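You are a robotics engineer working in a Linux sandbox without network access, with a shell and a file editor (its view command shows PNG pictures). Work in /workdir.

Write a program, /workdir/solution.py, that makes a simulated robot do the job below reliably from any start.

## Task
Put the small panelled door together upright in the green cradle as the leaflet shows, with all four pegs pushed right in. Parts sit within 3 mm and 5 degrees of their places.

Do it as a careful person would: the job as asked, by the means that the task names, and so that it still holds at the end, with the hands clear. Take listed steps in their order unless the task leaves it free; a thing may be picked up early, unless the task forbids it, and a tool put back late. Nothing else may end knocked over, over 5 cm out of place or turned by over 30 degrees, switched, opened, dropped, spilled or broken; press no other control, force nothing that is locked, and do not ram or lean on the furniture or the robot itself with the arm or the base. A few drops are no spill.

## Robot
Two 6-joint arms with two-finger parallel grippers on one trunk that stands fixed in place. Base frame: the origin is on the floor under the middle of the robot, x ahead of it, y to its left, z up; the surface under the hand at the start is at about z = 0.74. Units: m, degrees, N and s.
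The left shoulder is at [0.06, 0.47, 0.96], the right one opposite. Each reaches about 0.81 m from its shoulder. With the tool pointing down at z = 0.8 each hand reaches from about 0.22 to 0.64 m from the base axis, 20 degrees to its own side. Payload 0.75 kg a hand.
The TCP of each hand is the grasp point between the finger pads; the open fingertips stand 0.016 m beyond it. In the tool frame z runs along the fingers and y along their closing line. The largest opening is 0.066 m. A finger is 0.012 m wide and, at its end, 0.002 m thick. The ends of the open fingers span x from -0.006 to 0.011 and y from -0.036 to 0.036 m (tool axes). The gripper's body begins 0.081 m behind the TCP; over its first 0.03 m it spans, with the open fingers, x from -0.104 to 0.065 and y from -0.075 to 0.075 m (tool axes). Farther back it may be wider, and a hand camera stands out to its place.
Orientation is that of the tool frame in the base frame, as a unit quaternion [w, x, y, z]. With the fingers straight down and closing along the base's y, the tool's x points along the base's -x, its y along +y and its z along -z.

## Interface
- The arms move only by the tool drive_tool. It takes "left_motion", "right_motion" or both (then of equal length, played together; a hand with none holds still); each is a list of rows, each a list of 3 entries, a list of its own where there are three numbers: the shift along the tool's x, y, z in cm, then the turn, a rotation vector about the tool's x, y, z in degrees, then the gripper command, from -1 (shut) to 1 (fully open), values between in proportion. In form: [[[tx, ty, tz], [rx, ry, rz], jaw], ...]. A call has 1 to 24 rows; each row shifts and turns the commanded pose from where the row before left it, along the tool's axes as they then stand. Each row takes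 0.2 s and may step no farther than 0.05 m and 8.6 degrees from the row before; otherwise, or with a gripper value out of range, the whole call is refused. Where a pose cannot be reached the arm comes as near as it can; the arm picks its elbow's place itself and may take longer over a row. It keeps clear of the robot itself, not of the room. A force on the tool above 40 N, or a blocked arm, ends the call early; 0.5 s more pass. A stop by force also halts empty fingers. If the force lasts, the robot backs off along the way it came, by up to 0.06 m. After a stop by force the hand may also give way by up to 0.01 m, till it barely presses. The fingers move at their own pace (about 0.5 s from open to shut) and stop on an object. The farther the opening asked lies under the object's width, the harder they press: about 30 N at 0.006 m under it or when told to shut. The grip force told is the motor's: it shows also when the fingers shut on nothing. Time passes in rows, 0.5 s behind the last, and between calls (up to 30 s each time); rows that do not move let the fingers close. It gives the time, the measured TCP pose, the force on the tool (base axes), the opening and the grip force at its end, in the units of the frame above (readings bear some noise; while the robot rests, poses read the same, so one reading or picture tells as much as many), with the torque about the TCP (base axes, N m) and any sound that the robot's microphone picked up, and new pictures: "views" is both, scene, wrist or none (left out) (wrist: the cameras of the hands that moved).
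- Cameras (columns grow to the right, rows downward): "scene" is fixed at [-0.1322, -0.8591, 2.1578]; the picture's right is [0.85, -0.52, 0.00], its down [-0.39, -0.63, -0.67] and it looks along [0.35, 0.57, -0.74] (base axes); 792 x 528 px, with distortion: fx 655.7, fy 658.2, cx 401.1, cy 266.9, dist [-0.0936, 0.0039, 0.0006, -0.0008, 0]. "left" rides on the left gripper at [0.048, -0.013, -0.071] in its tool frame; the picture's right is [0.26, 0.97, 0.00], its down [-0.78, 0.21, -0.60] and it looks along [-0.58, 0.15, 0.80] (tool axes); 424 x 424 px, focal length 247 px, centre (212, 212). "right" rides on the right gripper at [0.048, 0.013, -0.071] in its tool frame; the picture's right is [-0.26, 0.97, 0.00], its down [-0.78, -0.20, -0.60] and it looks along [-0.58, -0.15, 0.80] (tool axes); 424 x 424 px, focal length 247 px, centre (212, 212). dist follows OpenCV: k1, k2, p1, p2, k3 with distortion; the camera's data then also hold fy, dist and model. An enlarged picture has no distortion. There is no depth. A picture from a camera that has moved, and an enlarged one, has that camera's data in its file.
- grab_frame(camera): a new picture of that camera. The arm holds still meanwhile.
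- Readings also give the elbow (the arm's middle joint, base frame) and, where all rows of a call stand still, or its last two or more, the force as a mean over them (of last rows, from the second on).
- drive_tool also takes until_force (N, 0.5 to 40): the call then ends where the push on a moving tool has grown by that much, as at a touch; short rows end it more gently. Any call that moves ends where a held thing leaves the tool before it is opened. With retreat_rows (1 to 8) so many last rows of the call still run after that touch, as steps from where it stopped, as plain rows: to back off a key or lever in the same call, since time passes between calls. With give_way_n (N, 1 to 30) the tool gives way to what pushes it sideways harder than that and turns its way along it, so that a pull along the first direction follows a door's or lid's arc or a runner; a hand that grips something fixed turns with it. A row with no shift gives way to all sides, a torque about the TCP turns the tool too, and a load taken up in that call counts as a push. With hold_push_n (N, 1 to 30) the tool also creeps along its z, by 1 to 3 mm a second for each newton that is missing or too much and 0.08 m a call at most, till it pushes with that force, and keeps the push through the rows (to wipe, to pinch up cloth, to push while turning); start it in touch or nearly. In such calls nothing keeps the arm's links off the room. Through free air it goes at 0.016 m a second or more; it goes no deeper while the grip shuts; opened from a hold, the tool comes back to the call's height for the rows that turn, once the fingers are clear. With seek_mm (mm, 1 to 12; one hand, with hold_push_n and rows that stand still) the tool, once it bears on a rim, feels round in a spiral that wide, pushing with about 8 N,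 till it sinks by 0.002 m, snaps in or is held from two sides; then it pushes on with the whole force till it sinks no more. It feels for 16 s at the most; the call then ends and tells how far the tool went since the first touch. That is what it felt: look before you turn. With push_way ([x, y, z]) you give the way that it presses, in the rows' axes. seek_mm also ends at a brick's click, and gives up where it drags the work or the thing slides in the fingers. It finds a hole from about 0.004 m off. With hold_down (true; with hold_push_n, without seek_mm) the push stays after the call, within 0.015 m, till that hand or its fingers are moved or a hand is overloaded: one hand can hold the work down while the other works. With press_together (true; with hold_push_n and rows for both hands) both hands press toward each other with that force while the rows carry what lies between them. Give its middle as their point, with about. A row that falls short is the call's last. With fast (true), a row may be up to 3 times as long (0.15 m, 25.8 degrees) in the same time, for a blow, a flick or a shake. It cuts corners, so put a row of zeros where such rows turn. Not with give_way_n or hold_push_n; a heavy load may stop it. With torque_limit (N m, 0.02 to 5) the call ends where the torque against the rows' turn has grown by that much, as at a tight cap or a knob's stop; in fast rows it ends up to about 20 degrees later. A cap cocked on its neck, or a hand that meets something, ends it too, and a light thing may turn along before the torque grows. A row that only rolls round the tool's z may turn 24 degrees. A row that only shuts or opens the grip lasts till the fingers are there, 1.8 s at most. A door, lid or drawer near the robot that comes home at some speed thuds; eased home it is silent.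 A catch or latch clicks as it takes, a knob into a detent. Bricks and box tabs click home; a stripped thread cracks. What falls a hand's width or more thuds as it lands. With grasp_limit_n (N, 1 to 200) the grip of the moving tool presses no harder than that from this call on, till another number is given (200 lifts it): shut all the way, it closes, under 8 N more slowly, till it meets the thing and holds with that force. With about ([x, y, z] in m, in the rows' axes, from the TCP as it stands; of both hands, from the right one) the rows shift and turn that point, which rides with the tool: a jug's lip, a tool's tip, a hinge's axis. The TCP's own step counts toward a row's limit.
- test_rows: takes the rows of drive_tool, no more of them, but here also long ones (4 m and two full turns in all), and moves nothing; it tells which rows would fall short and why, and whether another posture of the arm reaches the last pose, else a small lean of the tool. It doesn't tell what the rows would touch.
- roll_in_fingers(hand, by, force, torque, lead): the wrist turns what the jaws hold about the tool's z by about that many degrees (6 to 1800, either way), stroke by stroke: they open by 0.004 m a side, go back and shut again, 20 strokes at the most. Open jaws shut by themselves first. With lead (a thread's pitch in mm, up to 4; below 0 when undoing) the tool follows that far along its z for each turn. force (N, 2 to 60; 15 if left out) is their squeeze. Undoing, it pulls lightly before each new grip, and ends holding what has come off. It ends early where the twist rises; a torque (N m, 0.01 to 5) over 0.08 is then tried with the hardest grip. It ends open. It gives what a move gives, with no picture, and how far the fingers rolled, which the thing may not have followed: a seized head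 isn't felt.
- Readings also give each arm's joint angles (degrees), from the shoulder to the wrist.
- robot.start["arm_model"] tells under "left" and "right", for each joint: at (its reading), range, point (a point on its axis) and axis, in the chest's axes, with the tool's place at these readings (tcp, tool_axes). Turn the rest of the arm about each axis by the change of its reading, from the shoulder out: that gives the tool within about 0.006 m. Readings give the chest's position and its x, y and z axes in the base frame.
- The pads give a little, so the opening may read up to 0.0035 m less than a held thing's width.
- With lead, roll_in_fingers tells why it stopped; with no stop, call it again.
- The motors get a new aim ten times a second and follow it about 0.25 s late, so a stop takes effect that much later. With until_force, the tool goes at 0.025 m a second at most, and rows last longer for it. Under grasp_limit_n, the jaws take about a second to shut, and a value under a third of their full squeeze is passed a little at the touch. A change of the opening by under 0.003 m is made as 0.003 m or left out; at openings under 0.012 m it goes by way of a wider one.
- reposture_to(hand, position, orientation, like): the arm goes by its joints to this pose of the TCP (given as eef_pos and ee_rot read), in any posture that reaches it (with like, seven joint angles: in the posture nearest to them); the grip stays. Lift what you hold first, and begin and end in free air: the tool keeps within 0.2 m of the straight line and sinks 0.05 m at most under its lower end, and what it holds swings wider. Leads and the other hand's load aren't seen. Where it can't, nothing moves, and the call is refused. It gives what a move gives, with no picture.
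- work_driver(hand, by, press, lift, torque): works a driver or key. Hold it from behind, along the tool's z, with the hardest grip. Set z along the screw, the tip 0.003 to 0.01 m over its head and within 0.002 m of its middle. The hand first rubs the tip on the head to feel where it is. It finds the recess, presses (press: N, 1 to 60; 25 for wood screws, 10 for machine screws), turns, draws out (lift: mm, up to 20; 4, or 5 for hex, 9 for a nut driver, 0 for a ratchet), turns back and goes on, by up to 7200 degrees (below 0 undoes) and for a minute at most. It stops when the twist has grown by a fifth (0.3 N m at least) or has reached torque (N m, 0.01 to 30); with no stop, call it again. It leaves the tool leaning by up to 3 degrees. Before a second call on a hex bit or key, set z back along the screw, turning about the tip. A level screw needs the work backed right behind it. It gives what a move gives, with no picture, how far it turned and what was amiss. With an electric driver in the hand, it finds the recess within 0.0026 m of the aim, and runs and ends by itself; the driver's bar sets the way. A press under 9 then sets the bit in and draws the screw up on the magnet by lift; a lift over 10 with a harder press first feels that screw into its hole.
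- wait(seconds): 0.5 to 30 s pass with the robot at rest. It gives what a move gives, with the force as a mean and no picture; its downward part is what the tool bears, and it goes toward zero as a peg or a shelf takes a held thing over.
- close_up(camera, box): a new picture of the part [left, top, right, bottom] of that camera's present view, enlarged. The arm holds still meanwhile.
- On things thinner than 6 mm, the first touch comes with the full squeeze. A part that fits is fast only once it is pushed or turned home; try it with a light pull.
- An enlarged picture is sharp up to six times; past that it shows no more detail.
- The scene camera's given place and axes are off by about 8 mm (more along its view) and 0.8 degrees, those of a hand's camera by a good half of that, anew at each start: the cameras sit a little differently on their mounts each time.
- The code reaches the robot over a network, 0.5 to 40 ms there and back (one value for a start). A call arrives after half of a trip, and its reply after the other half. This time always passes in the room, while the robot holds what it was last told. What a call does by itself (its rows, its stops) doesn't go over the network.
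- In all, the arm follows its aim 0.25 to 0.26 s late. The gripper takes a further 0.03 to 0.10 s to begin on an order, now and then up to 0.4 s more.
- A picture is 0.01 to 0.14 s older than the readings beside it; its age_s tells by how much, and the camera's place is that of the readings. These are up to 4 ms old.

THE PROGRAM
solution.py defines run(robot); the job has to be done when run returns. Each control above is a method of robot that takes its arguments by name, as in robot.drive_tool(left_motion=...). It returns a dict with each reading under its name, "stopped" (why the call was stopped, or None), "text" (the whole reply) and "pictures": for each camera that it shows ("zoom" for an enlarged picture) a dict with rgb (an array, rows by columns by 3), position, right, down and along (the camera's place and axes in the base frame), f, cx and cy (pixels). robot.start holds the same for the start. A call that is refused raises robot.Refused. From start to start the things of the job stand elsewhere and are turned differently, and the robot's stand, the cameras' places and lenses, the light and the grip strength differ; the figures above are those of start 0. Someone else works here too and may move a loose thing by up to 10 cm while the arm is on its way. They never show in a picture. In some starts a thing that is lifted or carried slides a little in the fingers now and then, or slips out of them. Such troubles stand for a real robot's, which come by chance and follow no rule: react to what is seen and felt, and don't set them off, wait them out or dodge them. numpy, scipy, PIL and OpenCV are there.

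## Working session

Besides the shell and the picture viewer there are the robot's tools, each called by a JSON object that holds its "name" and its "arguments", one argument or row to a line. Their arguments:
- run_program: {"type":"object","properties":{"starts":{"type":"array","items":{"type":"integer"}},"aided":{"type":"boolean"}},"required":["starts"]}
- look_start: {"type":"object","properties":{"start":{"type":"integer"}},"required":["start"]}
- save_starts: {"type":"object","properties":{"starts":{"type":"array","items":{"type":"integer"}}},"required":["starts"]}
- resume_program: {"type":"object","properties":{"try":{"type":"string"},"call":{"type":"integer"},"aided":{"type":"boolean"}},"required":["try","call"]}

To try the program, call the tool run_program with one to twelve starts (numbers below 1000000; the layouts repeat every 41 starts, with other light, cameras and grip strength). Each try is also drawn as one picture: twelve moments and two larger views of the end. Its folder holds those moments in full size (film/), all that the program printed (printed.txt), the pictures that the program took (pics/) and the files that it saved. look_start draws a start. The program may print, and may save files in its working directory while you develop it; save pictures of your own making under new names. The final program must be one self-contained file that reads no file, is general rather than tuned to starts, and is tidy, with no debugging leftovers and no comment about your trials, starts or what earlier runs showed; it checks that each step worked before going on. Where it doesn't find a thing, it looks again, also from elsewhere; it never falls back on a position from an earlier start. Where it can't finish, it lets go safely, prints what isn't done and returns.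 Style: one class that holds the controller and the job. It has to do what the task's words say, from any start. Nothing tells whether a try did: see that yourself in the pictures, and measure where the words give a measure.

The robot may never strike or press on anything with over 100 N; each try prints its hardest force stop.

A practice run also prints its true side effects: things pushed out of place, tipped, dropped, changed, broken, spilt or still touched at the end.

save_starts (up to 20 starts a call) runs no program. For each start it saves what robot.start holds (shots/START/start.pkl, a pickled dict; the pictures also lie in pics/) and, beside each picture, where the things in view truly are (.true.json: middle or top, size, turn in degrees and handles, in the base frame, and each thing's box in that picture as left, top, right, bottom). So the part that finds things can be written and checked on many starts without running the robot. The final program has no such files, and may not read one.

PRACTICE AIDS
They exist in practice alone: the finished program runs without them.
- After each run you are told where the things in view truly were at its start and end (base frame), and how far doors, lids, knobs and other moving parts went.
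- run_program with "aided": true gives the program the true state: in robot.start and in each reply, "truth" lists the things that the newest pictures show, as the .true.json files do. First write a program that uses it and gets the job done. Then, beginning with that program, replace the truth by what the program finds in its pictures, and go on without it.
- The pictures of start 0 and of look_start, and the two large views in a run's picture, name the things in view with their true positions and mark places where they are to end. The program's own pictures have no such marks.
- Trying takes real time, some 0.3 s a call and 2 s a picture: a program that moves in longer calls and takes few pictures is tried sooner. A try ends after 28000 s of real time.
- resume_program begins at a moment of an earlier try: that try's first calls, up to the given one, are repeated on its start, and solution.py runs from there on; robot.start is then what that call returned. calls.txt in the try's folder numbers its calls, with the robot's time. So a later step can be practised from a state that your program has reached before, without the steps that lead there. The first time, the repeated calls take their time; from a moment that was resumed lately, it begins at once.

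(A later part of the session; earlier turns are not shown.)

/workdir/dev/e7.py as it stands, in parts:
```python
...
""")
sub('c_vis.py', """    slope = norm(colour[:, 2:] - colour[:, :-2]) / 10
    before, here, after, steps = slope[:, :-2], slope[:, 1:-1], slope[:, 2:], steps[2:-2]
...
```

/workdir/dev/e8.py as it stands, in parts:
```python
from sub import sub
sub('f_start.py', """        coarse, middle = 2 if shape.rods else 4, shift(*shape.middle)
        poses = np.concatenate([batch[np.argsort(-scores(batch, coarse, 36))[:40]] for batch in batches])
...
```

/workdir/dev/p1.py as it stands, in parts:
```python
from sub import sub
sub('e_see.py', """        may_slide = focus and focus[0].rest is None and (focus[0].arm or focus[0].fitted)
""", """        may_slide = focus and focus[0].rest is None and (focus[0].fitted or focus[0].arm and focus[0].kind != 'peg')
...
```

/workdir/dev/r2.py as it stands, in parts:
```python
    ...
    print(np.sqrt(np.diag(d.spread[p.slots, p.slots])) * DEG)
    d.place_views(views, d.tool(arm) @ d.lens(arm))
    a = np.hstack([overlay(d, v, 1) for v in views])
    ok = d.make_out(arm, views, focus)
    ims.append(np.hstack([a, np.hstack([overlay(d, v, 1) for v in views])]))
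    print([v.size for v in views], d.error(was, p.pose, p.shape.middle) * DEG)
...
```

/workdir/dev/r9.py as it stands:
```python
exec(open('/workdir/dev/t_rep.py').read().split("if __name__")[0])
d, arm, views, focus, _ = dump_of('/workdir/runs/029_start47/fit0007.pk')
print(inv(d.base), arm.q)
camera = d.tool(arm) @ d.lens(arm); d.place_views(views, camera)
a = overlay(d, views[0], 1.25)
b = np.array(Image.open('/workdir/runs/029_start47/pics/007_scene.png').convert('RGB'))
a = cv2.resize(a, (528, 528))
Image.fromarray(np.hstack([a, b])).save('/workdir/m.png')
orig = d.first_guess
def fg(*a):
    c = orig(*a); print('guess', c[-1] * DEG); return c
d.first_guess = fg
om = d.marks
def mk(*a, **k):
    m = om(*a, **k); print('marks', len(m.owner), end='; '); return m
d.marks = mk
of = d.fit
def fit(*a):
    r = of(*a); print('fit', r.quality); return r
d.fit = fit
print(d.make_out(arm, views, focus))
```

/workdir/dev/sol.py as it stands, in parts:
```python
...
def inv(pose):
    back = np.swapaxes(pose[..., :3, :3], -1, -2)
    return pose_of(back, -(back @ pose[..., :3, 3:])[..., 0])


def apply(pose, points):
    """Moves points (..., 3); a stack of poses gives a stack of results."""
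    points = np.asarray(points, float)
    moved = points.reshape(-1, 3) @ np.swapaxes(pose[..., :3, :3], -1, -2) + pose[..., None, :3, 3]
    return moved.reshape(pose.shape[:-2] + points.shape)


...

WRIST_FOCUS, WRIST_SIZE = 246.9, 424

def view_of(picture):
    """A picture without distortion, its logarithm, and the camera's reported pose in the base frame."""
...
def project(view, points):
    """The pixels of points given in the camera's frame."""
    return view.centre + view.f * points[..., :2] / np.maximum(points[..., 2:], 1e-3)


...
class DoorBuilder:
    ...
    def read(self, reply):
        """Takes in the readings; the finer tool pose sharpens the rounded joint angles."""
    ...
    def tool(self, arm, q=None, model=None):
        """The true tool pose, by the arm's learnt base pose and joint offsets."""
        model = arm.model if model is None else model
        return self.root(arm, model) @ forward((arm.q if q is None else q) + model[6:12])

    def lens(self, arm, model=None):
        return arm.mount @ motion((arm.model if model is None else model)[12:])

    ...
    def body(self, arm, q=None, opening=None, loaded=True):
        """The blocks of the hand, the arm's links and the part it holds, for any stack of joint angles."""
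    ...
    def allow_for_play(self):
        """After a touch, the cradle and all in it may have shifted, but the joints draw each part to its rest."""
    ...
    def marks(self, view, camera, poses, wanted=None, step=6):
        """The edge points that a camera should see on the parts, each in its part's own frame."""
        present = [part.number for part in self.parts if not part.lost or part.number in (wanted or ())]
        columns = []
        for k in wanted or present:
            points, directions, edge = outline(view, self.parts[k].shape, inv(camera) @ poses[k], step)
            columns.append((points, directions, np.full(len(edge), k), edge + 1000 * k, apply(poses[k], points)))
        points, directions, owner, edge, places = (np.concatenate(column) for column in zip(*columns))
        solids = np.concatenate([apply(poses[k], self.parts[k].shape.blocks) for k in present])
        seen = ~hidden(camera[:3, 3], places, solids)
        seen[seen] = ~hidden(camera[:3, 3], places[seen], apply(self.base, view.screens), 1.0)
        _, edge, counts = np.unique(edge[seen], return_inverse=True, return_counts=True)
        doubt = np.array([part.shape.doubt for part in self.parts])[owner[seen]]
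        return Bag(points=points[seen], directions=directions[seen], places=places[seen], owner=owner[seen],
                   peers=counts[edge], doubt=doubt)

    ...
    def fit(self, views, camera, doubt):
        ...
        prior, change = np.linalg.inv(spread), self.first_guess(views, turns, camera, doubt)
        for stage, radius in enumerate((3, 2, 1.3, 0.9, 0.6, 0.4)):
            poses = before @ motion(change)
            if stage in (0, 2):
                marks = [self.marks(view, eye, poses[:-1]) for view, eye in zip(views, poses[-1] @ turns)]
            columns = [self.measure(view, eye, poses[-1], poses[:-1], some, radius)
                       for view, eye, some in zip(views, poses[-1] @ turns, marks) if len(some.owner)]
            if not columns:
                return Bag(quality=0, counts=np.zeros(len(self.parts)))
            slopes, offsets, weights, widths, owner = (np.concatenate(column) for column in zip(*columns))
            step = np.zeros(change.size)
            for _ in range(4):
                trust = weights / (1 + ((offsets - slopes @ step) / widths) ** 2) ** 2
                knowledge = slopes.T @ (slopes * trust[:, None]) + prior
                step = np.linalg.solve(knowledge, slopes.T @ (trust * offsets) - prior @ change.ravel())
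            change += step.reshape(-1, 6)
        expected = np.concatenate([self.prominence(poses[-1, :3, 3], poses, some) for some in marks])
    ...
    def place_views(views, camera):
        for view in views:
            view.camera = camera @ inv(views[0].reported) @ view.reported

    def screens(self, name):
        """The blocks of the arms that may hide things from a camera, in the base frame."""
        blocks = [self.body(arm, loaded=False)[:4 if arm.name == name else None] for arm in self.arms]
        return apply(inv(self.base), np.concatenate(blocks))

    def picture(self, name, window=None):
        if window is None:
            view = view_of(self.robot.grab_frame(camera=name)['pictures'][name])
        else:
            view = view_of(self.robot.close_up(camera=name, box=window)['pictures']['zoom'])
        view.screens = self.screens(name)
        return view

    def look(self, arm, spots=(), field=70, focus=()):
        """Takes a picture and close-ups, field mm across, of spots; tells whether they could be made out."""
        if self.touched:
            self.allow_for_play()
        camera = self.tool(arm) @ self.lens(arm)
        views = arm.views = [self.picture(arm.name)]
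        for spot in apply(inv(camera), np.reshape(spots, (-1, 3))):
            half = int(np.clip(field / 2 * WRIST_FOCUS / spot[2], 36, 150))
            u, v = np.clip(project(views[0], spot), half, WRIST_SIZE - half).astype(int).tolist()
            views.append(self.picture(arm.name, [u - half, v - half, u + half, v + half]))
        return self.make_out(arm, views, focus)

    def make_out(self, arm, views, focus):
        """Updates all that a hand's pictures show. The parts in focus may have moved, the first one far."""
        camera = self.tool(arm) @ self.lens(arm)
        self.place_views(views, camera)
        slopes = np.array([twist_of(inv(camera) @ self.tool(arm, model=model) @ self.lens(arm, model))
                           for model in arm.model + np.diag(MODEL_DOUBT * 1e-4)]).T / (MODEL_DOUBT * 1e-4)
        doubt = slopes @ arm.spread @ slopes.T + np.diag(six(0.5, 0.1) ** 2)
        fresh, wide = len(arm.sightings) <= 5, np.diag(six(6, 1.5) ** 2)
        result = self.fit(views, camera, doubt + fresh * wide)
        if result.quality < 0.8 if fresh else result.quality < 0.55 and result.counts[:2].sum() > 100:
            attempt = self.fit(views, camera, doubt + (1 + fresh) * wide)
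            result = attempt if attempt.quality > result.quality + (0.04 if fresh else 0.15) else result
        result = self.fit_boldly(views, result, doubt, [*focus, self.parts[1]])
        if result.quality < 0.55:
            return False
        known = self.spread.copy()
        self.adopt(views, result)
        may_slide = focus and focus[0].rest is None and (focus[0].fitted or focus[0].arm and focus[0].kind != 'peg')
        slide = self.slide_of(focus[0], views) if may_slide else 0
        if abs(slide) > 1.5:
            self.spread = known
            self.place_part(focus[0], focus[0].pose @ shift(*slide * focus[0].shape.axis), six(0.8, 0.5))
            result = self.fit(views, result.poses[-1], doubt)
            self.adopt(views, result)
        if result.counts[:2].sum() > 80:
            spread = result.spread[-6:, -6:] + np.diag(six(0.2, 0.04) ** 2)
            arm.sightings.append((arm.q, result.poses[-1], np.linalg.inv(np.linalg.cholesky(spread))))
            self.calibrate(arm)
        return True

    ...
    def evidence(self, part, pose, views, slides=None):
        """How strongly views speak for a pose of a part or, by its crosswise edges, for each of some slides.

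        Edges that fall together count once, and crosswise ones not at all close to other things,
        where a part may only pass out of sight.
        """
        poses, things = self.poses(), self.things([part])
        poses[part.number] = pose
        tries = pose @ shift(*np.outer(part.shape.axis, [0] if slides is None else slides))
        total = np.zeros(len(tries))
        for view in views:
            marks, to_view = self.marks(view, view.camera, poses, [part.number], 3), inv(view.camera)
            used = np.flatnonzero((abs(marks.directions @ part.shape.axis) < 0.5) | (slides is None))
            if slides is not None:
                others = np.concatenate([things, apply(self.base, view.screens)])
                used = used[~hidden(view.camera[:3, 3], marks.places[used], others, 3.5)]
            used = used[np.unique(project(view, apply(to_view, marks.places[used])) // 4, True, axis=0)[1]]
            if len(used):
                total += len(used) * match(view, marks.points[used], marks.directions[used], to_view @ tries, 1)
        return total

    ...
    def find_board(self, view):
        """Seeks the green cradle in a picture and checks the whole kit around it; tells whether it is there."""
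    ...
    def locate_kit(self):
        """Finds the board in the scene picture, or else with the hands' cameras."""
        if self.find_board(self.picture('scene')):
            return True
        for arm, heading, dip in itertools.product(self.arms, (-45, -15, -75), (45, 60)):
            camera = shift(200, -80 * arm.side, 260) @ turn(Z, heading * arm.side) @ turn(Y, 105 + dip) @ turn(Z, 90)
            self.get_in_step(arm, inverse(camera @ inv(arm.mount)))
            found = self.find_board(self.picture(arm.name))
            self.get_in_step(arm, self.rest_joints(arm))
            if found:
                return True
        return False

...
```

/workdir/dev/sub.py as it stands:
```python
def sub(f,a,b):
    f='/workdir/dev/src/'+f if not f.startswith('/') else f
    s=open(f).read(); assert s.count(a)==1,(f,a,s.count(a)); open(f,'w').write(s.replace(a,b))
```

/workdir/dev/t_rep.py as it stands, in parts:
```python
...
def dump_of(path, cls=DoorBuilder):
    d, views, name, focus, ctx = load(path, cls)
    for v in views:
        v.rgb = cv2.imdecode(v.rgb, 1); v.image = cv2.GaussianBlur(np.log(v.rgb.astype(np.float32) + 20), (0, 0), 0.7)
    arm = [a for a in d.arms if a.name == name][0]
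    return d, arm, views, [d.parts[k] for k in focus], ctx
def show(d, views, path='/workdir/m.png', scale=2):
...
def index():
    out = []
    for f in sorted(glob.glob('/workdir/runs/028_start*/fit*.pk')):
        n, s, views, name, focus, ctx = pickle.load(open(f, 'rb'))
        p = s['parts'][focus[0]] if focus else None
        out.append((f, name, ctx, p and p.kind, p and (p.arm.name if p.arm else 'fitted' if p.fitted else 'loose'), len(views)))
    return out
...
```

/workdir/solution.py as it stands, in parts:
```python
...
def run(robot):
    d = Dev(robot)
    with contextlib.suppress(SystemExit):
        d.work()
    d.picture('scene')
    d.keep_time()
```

View /workdir/m.png

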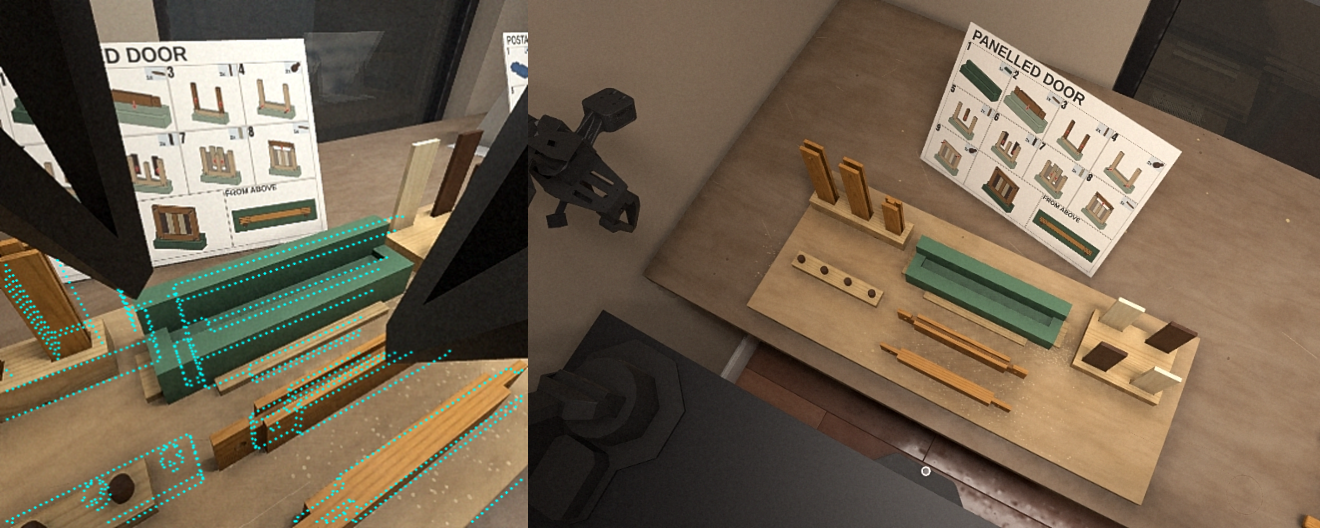

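```bash
cd /workdir/dev; cat > p4.py <<'EOF'
from sub import sub
s = open('src/e_see.py').read()
a = s.index("    def screens(self, name):"); b = s.index("    def make_out(")
s = s[:a] + '''    def pictures(self, name, camera=None, windows=()):
        """A new picture and close-ups of it, each with the arms' blocks that may hide things, in its own frame."""
        views = [view_of(self.robot.grab_frame(camera=name)['pictures'][name])]
        views += [view_of(self.robot.close_up(camera=name, box=window)['pictures']['zoom']) for window in windows]
        self.place_views(views, self.base @ views[0].reported if camera is None else camera)
        blocks = np.concatenate([self.body(arm, loaded=False)[:4 if arm.name == name else None] for arm in self.arms])
        for view in views:
            view.screens = apply(inv(view.camera), blocks)
        return views

    def look(self, arm, spots=(), field=70, focus=()):
        """Takes a picture and close-ups, field mm across, of spots; tells whether they could be made out."""
        if self.touched:
            self.allow_for_play()
        camera, windows = self.tool(arm) @ self.lens(arm), []
        for spot in apply(inv(camera), np.reshape(spots, (-1, 3))):
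            half = int(np.clip(field / 2 * WRIST.f / spot[2], 36, 150))
            u, v = np.clip(project(WRIST, spot), half, WRIST.size - half).astype(int).tolist()
            windows.append([u - half, v - half, u + half, v + half])
        arm.views = self.pictures(arm.name, camera, windows)
        return self.make_out(arm, arm.views, focus)

''' + s[b:]
open('src/e_see.py', 'w').write(s)
sub('c_vis.py', "WRIST_FOCUS, WRIST_SIZE = 246.9, 424", "WRIST = Bag(f=246.9, centre=211.5, size=424)")
sub('e_see.py', "places[seen], apply(self.base, view.screens), 1.0)", "places[seen], apply(camera, view.screens), 1.0)")
sub('e_see.py', "[things, apply(self.base, view.screens)]", "[things, apply(view.camera, view.screens)]")
sub('f_start.py', "apply(self.base, view.screens)", "apply(view.camera, view.screens)")
sub('f_start.py', "self.find_board(self.picture('scene'))", "self.find_board(*self.pictures('scene'))")
sub('f_start.py', "self.find_board(self.picture(arm.name))", "self.find_board(*self.pictures(arm.name))")
sub('e_see.py', "return Bag(quality=0, counts=np.zeros(len(self.parts)))", "return Bag(quality=0, counts=np.zeros(len(self.parts)), support=np.zeros(len(self.parts)))")
sub('e_see.py', """        camera = self.tool(arm) @ self.lens(arm)
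        self.place_views(views, camera)
        slopes""", """        camera = self.tool(arm) @ self.lens(arm)
        slopes""")
sub('/workdir/dev/x7.py', "d.picture('scene')", "d.pictures('scene')")
sub('/workdir/dev/t_rep.py', """    return d, arm, views,""", """    d.place_views(views, d.tool(arm) @ d.lens(arm))
    if int(path.split('runs/')[1][:3]) <= 29:
        for v in views: v.screens = apply(inv(v.camera) @ d.base, v.screens)
    return d, arm, views,""")
EOF
python3 p4.py; grep -n "WRIST_\|\.picture(\|screens" src/*.py t_mock.py tail.py x5.py| cut -c1-150; cat src/*.py > sol.py; python3 r9.py 2>&1 | tail
```

```text
src/e_see.py:66:        seen[seen] = ~hidden(camera[:3, 3], places[seen], apply(camera, view.screens), 1.0)
src/e_see.py:193:            view.screens = apply(inv(view.camera), blocks)
src/e_see.py:300:                others = np.concatenate([things, apply(view.camera, view.screens)])
src/f_start.py:71:                others = np.concatenate([self.things([part]), apply(view.camera, view.screens)])
t_mock.py:26:        view = Bag(f=WRIST_FOCUS, centre=np.array([212., 212]), size=np.array([424, 424]), screens=s.screens(arm.name))
[[  1.     0.01   0.   515.58]
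 [ -0.01   1.     0.    -0.78]
 [  0.     0.     1.   759.  ]
 [  0.     0.     0.     1.  ]] [-50.03  12.29  92.24   8.18  61.65 -11.31]
marks 800; guess [-19.2   -6.43  17.62  -1.9   -2.47   1.47]
marks 800; marks 800; fit 0.8695950583390527
True
```

```bash
cd /workdir/dev; cat scan.py; grep -v "^        focus" /workdir/runs/029_start42/log.txt | awk '/plan bottom rail/{p=1} /STEP 0/{p=0} p{print substr($0,1,190)}' | head -70
```

```text
import sys,re,glob
import numpy as np
for f in sys.argv[1:]:
    L=[l.rstrip() for l in open(f+'/log.txt')]
    print('==',f); step=[]; n=0
    for i,l in enumerate(L):
        if any(k in l for k in ('!!','  .. ','FAILED','slow route','blind','False','Error','Traceback','FIND','FOUND','SETBACK','SLIDE','TURNED','REPAIR','Not in','Nothing','The door')): print('   ',l[:200])
        m=re.match(r'\s+focus (\S+) \[(.*?)\]',l)
        if m:
            v=np.array(m.group(2).split(),float)
            if (abs(v[:3]).max()>3 or abs(v[3:]).max()>3.5): print('   ',L[i-1][:50],'|',l.strip()[:60])
        m=re.search(r'look \w+ True q=(\S+) n=\d+ dt=\S+ cam \[(.*?)\]',l)
        if m and n>0:
            v=np.array(m.group(2).split(),float)
            if float(m.group(1))<0.7 or abs(v[:3]).max()>2.5: print('    cam?',l[:150])
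        m=re.search(r'\]     (hover|press|sweep|slid|bear|aimed|lowered)',l)
        if m: step.append(m.group(1)[:2].replace('ho','h').replace('pr','p').replace('sw','s').replace('sl','S').replace('ai','a').replace('lo','l'))
        m=re.search(r't=(\d+).*STEP (\d+) (\w+)',l)
        if 'CHECKPOINT survey' in l: n=1
        if m: print(f'  step {m.group(2)} t={m.group(1)} {m.group(3)}',''.join(step), re.findall(r'est-true (\[.*?\])',l)); step=[]
[47 t=128 r=90] plan bottom rail  cost 5.8 lift 0 dt=0.6 [('left', 20.0, array([ 0., 15., 28.]), array([ 0.  , -0.5 , -0.87]))] None
[50 t=134 r=94] look left True q=0.94 n=1 dt=0.3 cam [-0.23 -0.22 -0.12  0.04  0.02  0.03] weak {} 
[57 t=149 r=100] take left bottom rail support 0.9587272308024923 opening 19.5 [ 0.31 -0.    0.32 -0.   -0.1  -0.  ]
[66 t=171 r=118] look right True q=0.86 n=1 dt=2.1 cam [ 0.01 -0.08 -0.29 -0.04  0.06  0.05] weak {'stile5': 0.54} 
[72 t=181 r=127] look right True q=0.83 n=1 dt=1.1 cam [-0.13  0.16  0.29 -0.07 -0.05 -0.03] weak {} 
[76 t=190 r=134]     hover [-2.54 -1.7   1.72  0.07  0.12 -0.33] F [-2.7  1.4 -1.8] w 19.5
[77 t=192 r=136]     press [-1.93 -2.18 -0.72 -0.25  0.07 -0.14] F [ 5.7 -6.   1.2] w 19.5
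[78 t=194 r=137]     press [-2.34 -0.79 -2.33 -0.05  0.31 -0.23] F [-5.1  1.9  2.7] w 19.5
[85 t=201 r=147] look right True q=0.64 n=2 dt=2.0 cam [-0.1   0.13 -0.14 -0.05  0.01 -0.02] weak {'bottom rail2': 0.35} 
[85 t=201 r=147]     aimed [-2.06  1.05  1.64  0.08  0.59  0.1 ] F [ 4.9 -3.2  4. ] w 19.5
[92 t=211 r=159] look right True q=0.73 n=2 dt=2.1 cam [-0.04  0.26  0.21 -0.01  0.06 -0.03] weak {} 
[92 t=211 r=159]     aimed [-1.69  0.74  4.32 -2.08  1.63  1.01] F [-5.5  4.8 -1.1] w 19.5
[100 t=224 r=175] look right True q=0.73 n=2 dt=2.3 cam [ 0.11  0.16  0.21 -0.   -0.02  0.  ] weak {} 
[100 t=224 r=175]     aimed [-2.04  0.73  4.38 -2.01  1.4   0.85] F [-6.5  4.2 -0.1] w 19.5
[108 t=238 r=189] look right True q=0.74 n=2 dt=2.1 cam [ 0.19  0.24  0.04 -0.   -0.05 -0.03] weak {} 
[108 t=238 r=189]     aimed [-2.2   0.88  4.36 -1.7   1.2   0.72] F [-15.8  12.5   1.3] w 19.5
[113 t=246 r=198] look right True q=0.79 n=3 dt=2.7 cam [ 0.14 -0.19 -0.19 -0.04 -0.03  0.02] weak {} 
[113 t=246 r=198] SETBACK bottom rail 0 the bottom rail did not settle in its place | offset [-0.72 -0.1   7.2  -0.19  9.15  0.15]
[118 t=254 r=204] look left True q=0.82 n=2 dt=2.1 cam [-0.09 -0.85  0.24 -0.09  0.05 -0.22] weak {'cradle1': 0.42} 
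[118 t=254 r=205] plan bottom rail engaged cost 16.0 lift 4 dt=0.4 [('left', 20.0, array([ 0.,  0., 39.]), array([-0.  , -0.5 , -0.87]))] None
[121 t=260 r=208] look left True q=0.92 n=1 dt=0.7 cam [-1.22 -0.89 -0.66  0.03  0.09  0.04] weak {} 
[129 t=283 r=218] SETBACK bottom rail 1 the fingers missed the bottom rail | offset [-1.03 -0.55  7.36 -0.2   9.    0.04]
[134 t=288 r=223] look left True q=0.94 n=1 dt=1.4 cam [-0.13 -0.08  0.02 -0.    0.04  0.02] weak {} 
[134 t=288 r=224] plan bottom rail engaged cost 16.0 lift 4 dt=0.3 [('left', 20.0, array([ 0., 15., 39.]), array([-0.  , -0.5 , -0.87]))] None
[138 t=297 r=229] look left True q=0.90 n=1 dt=0.6 cam [ 0.07 -0.01 -0.16 -0.14 -0.06 -0.15] weak {} 
[143 t=309 r=234] take left bottom rail support 0.9386712095373682 opening 19.2 [-0.21  0.    0.63 -0.   -0.16  0.  ]
[147 t=312 r=239] look right True q=0.85 n=1 dt=1.0 cam [-0.26 -0.02  0.1   0.   -0.03  0.07] weak {} 
[149 t=320 r=245]     hover [-0.23  0.03  1.47  0.02  0.01  0.04] F [ 3.  -2.4 -1.4] w 19.2
[150 t=322 r=246]     press [-0.37 -0.66 -1.16 -0.07  0.07  0.02] F [-4.6  4.5  2.8] w 19.2
[151 t=324 r=248]     press [-0.38 -0.65 -1.35 -0.06  0.08  0.02] F [-5.7  3.1  2.4] w 19.2
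[152 t=328 r=251]     sweep [-0.29  1.06 -5.79  0.35  0.11 -0.17] F [-9.9  7.7  0.9] w 19.2
[152 t=328 r=251]     lowered [ 0.21  1.07 -0.79  0.35  0.11 -0.17] F [-9.9  7.7  0.9] w 19.2
[155 t=328 r=254] look right True q=0.85 n=2 dt=1.6 cam [-0.15  0.03  0.09  0.01 -0.01 -0.03] weak {} 
[160 t=336 r=260] look right True q=0.87 n=1 dt=1.4 cam [-0.19 -0.05 -0.01 -0.    0.01 -0.02] weak {} 
```

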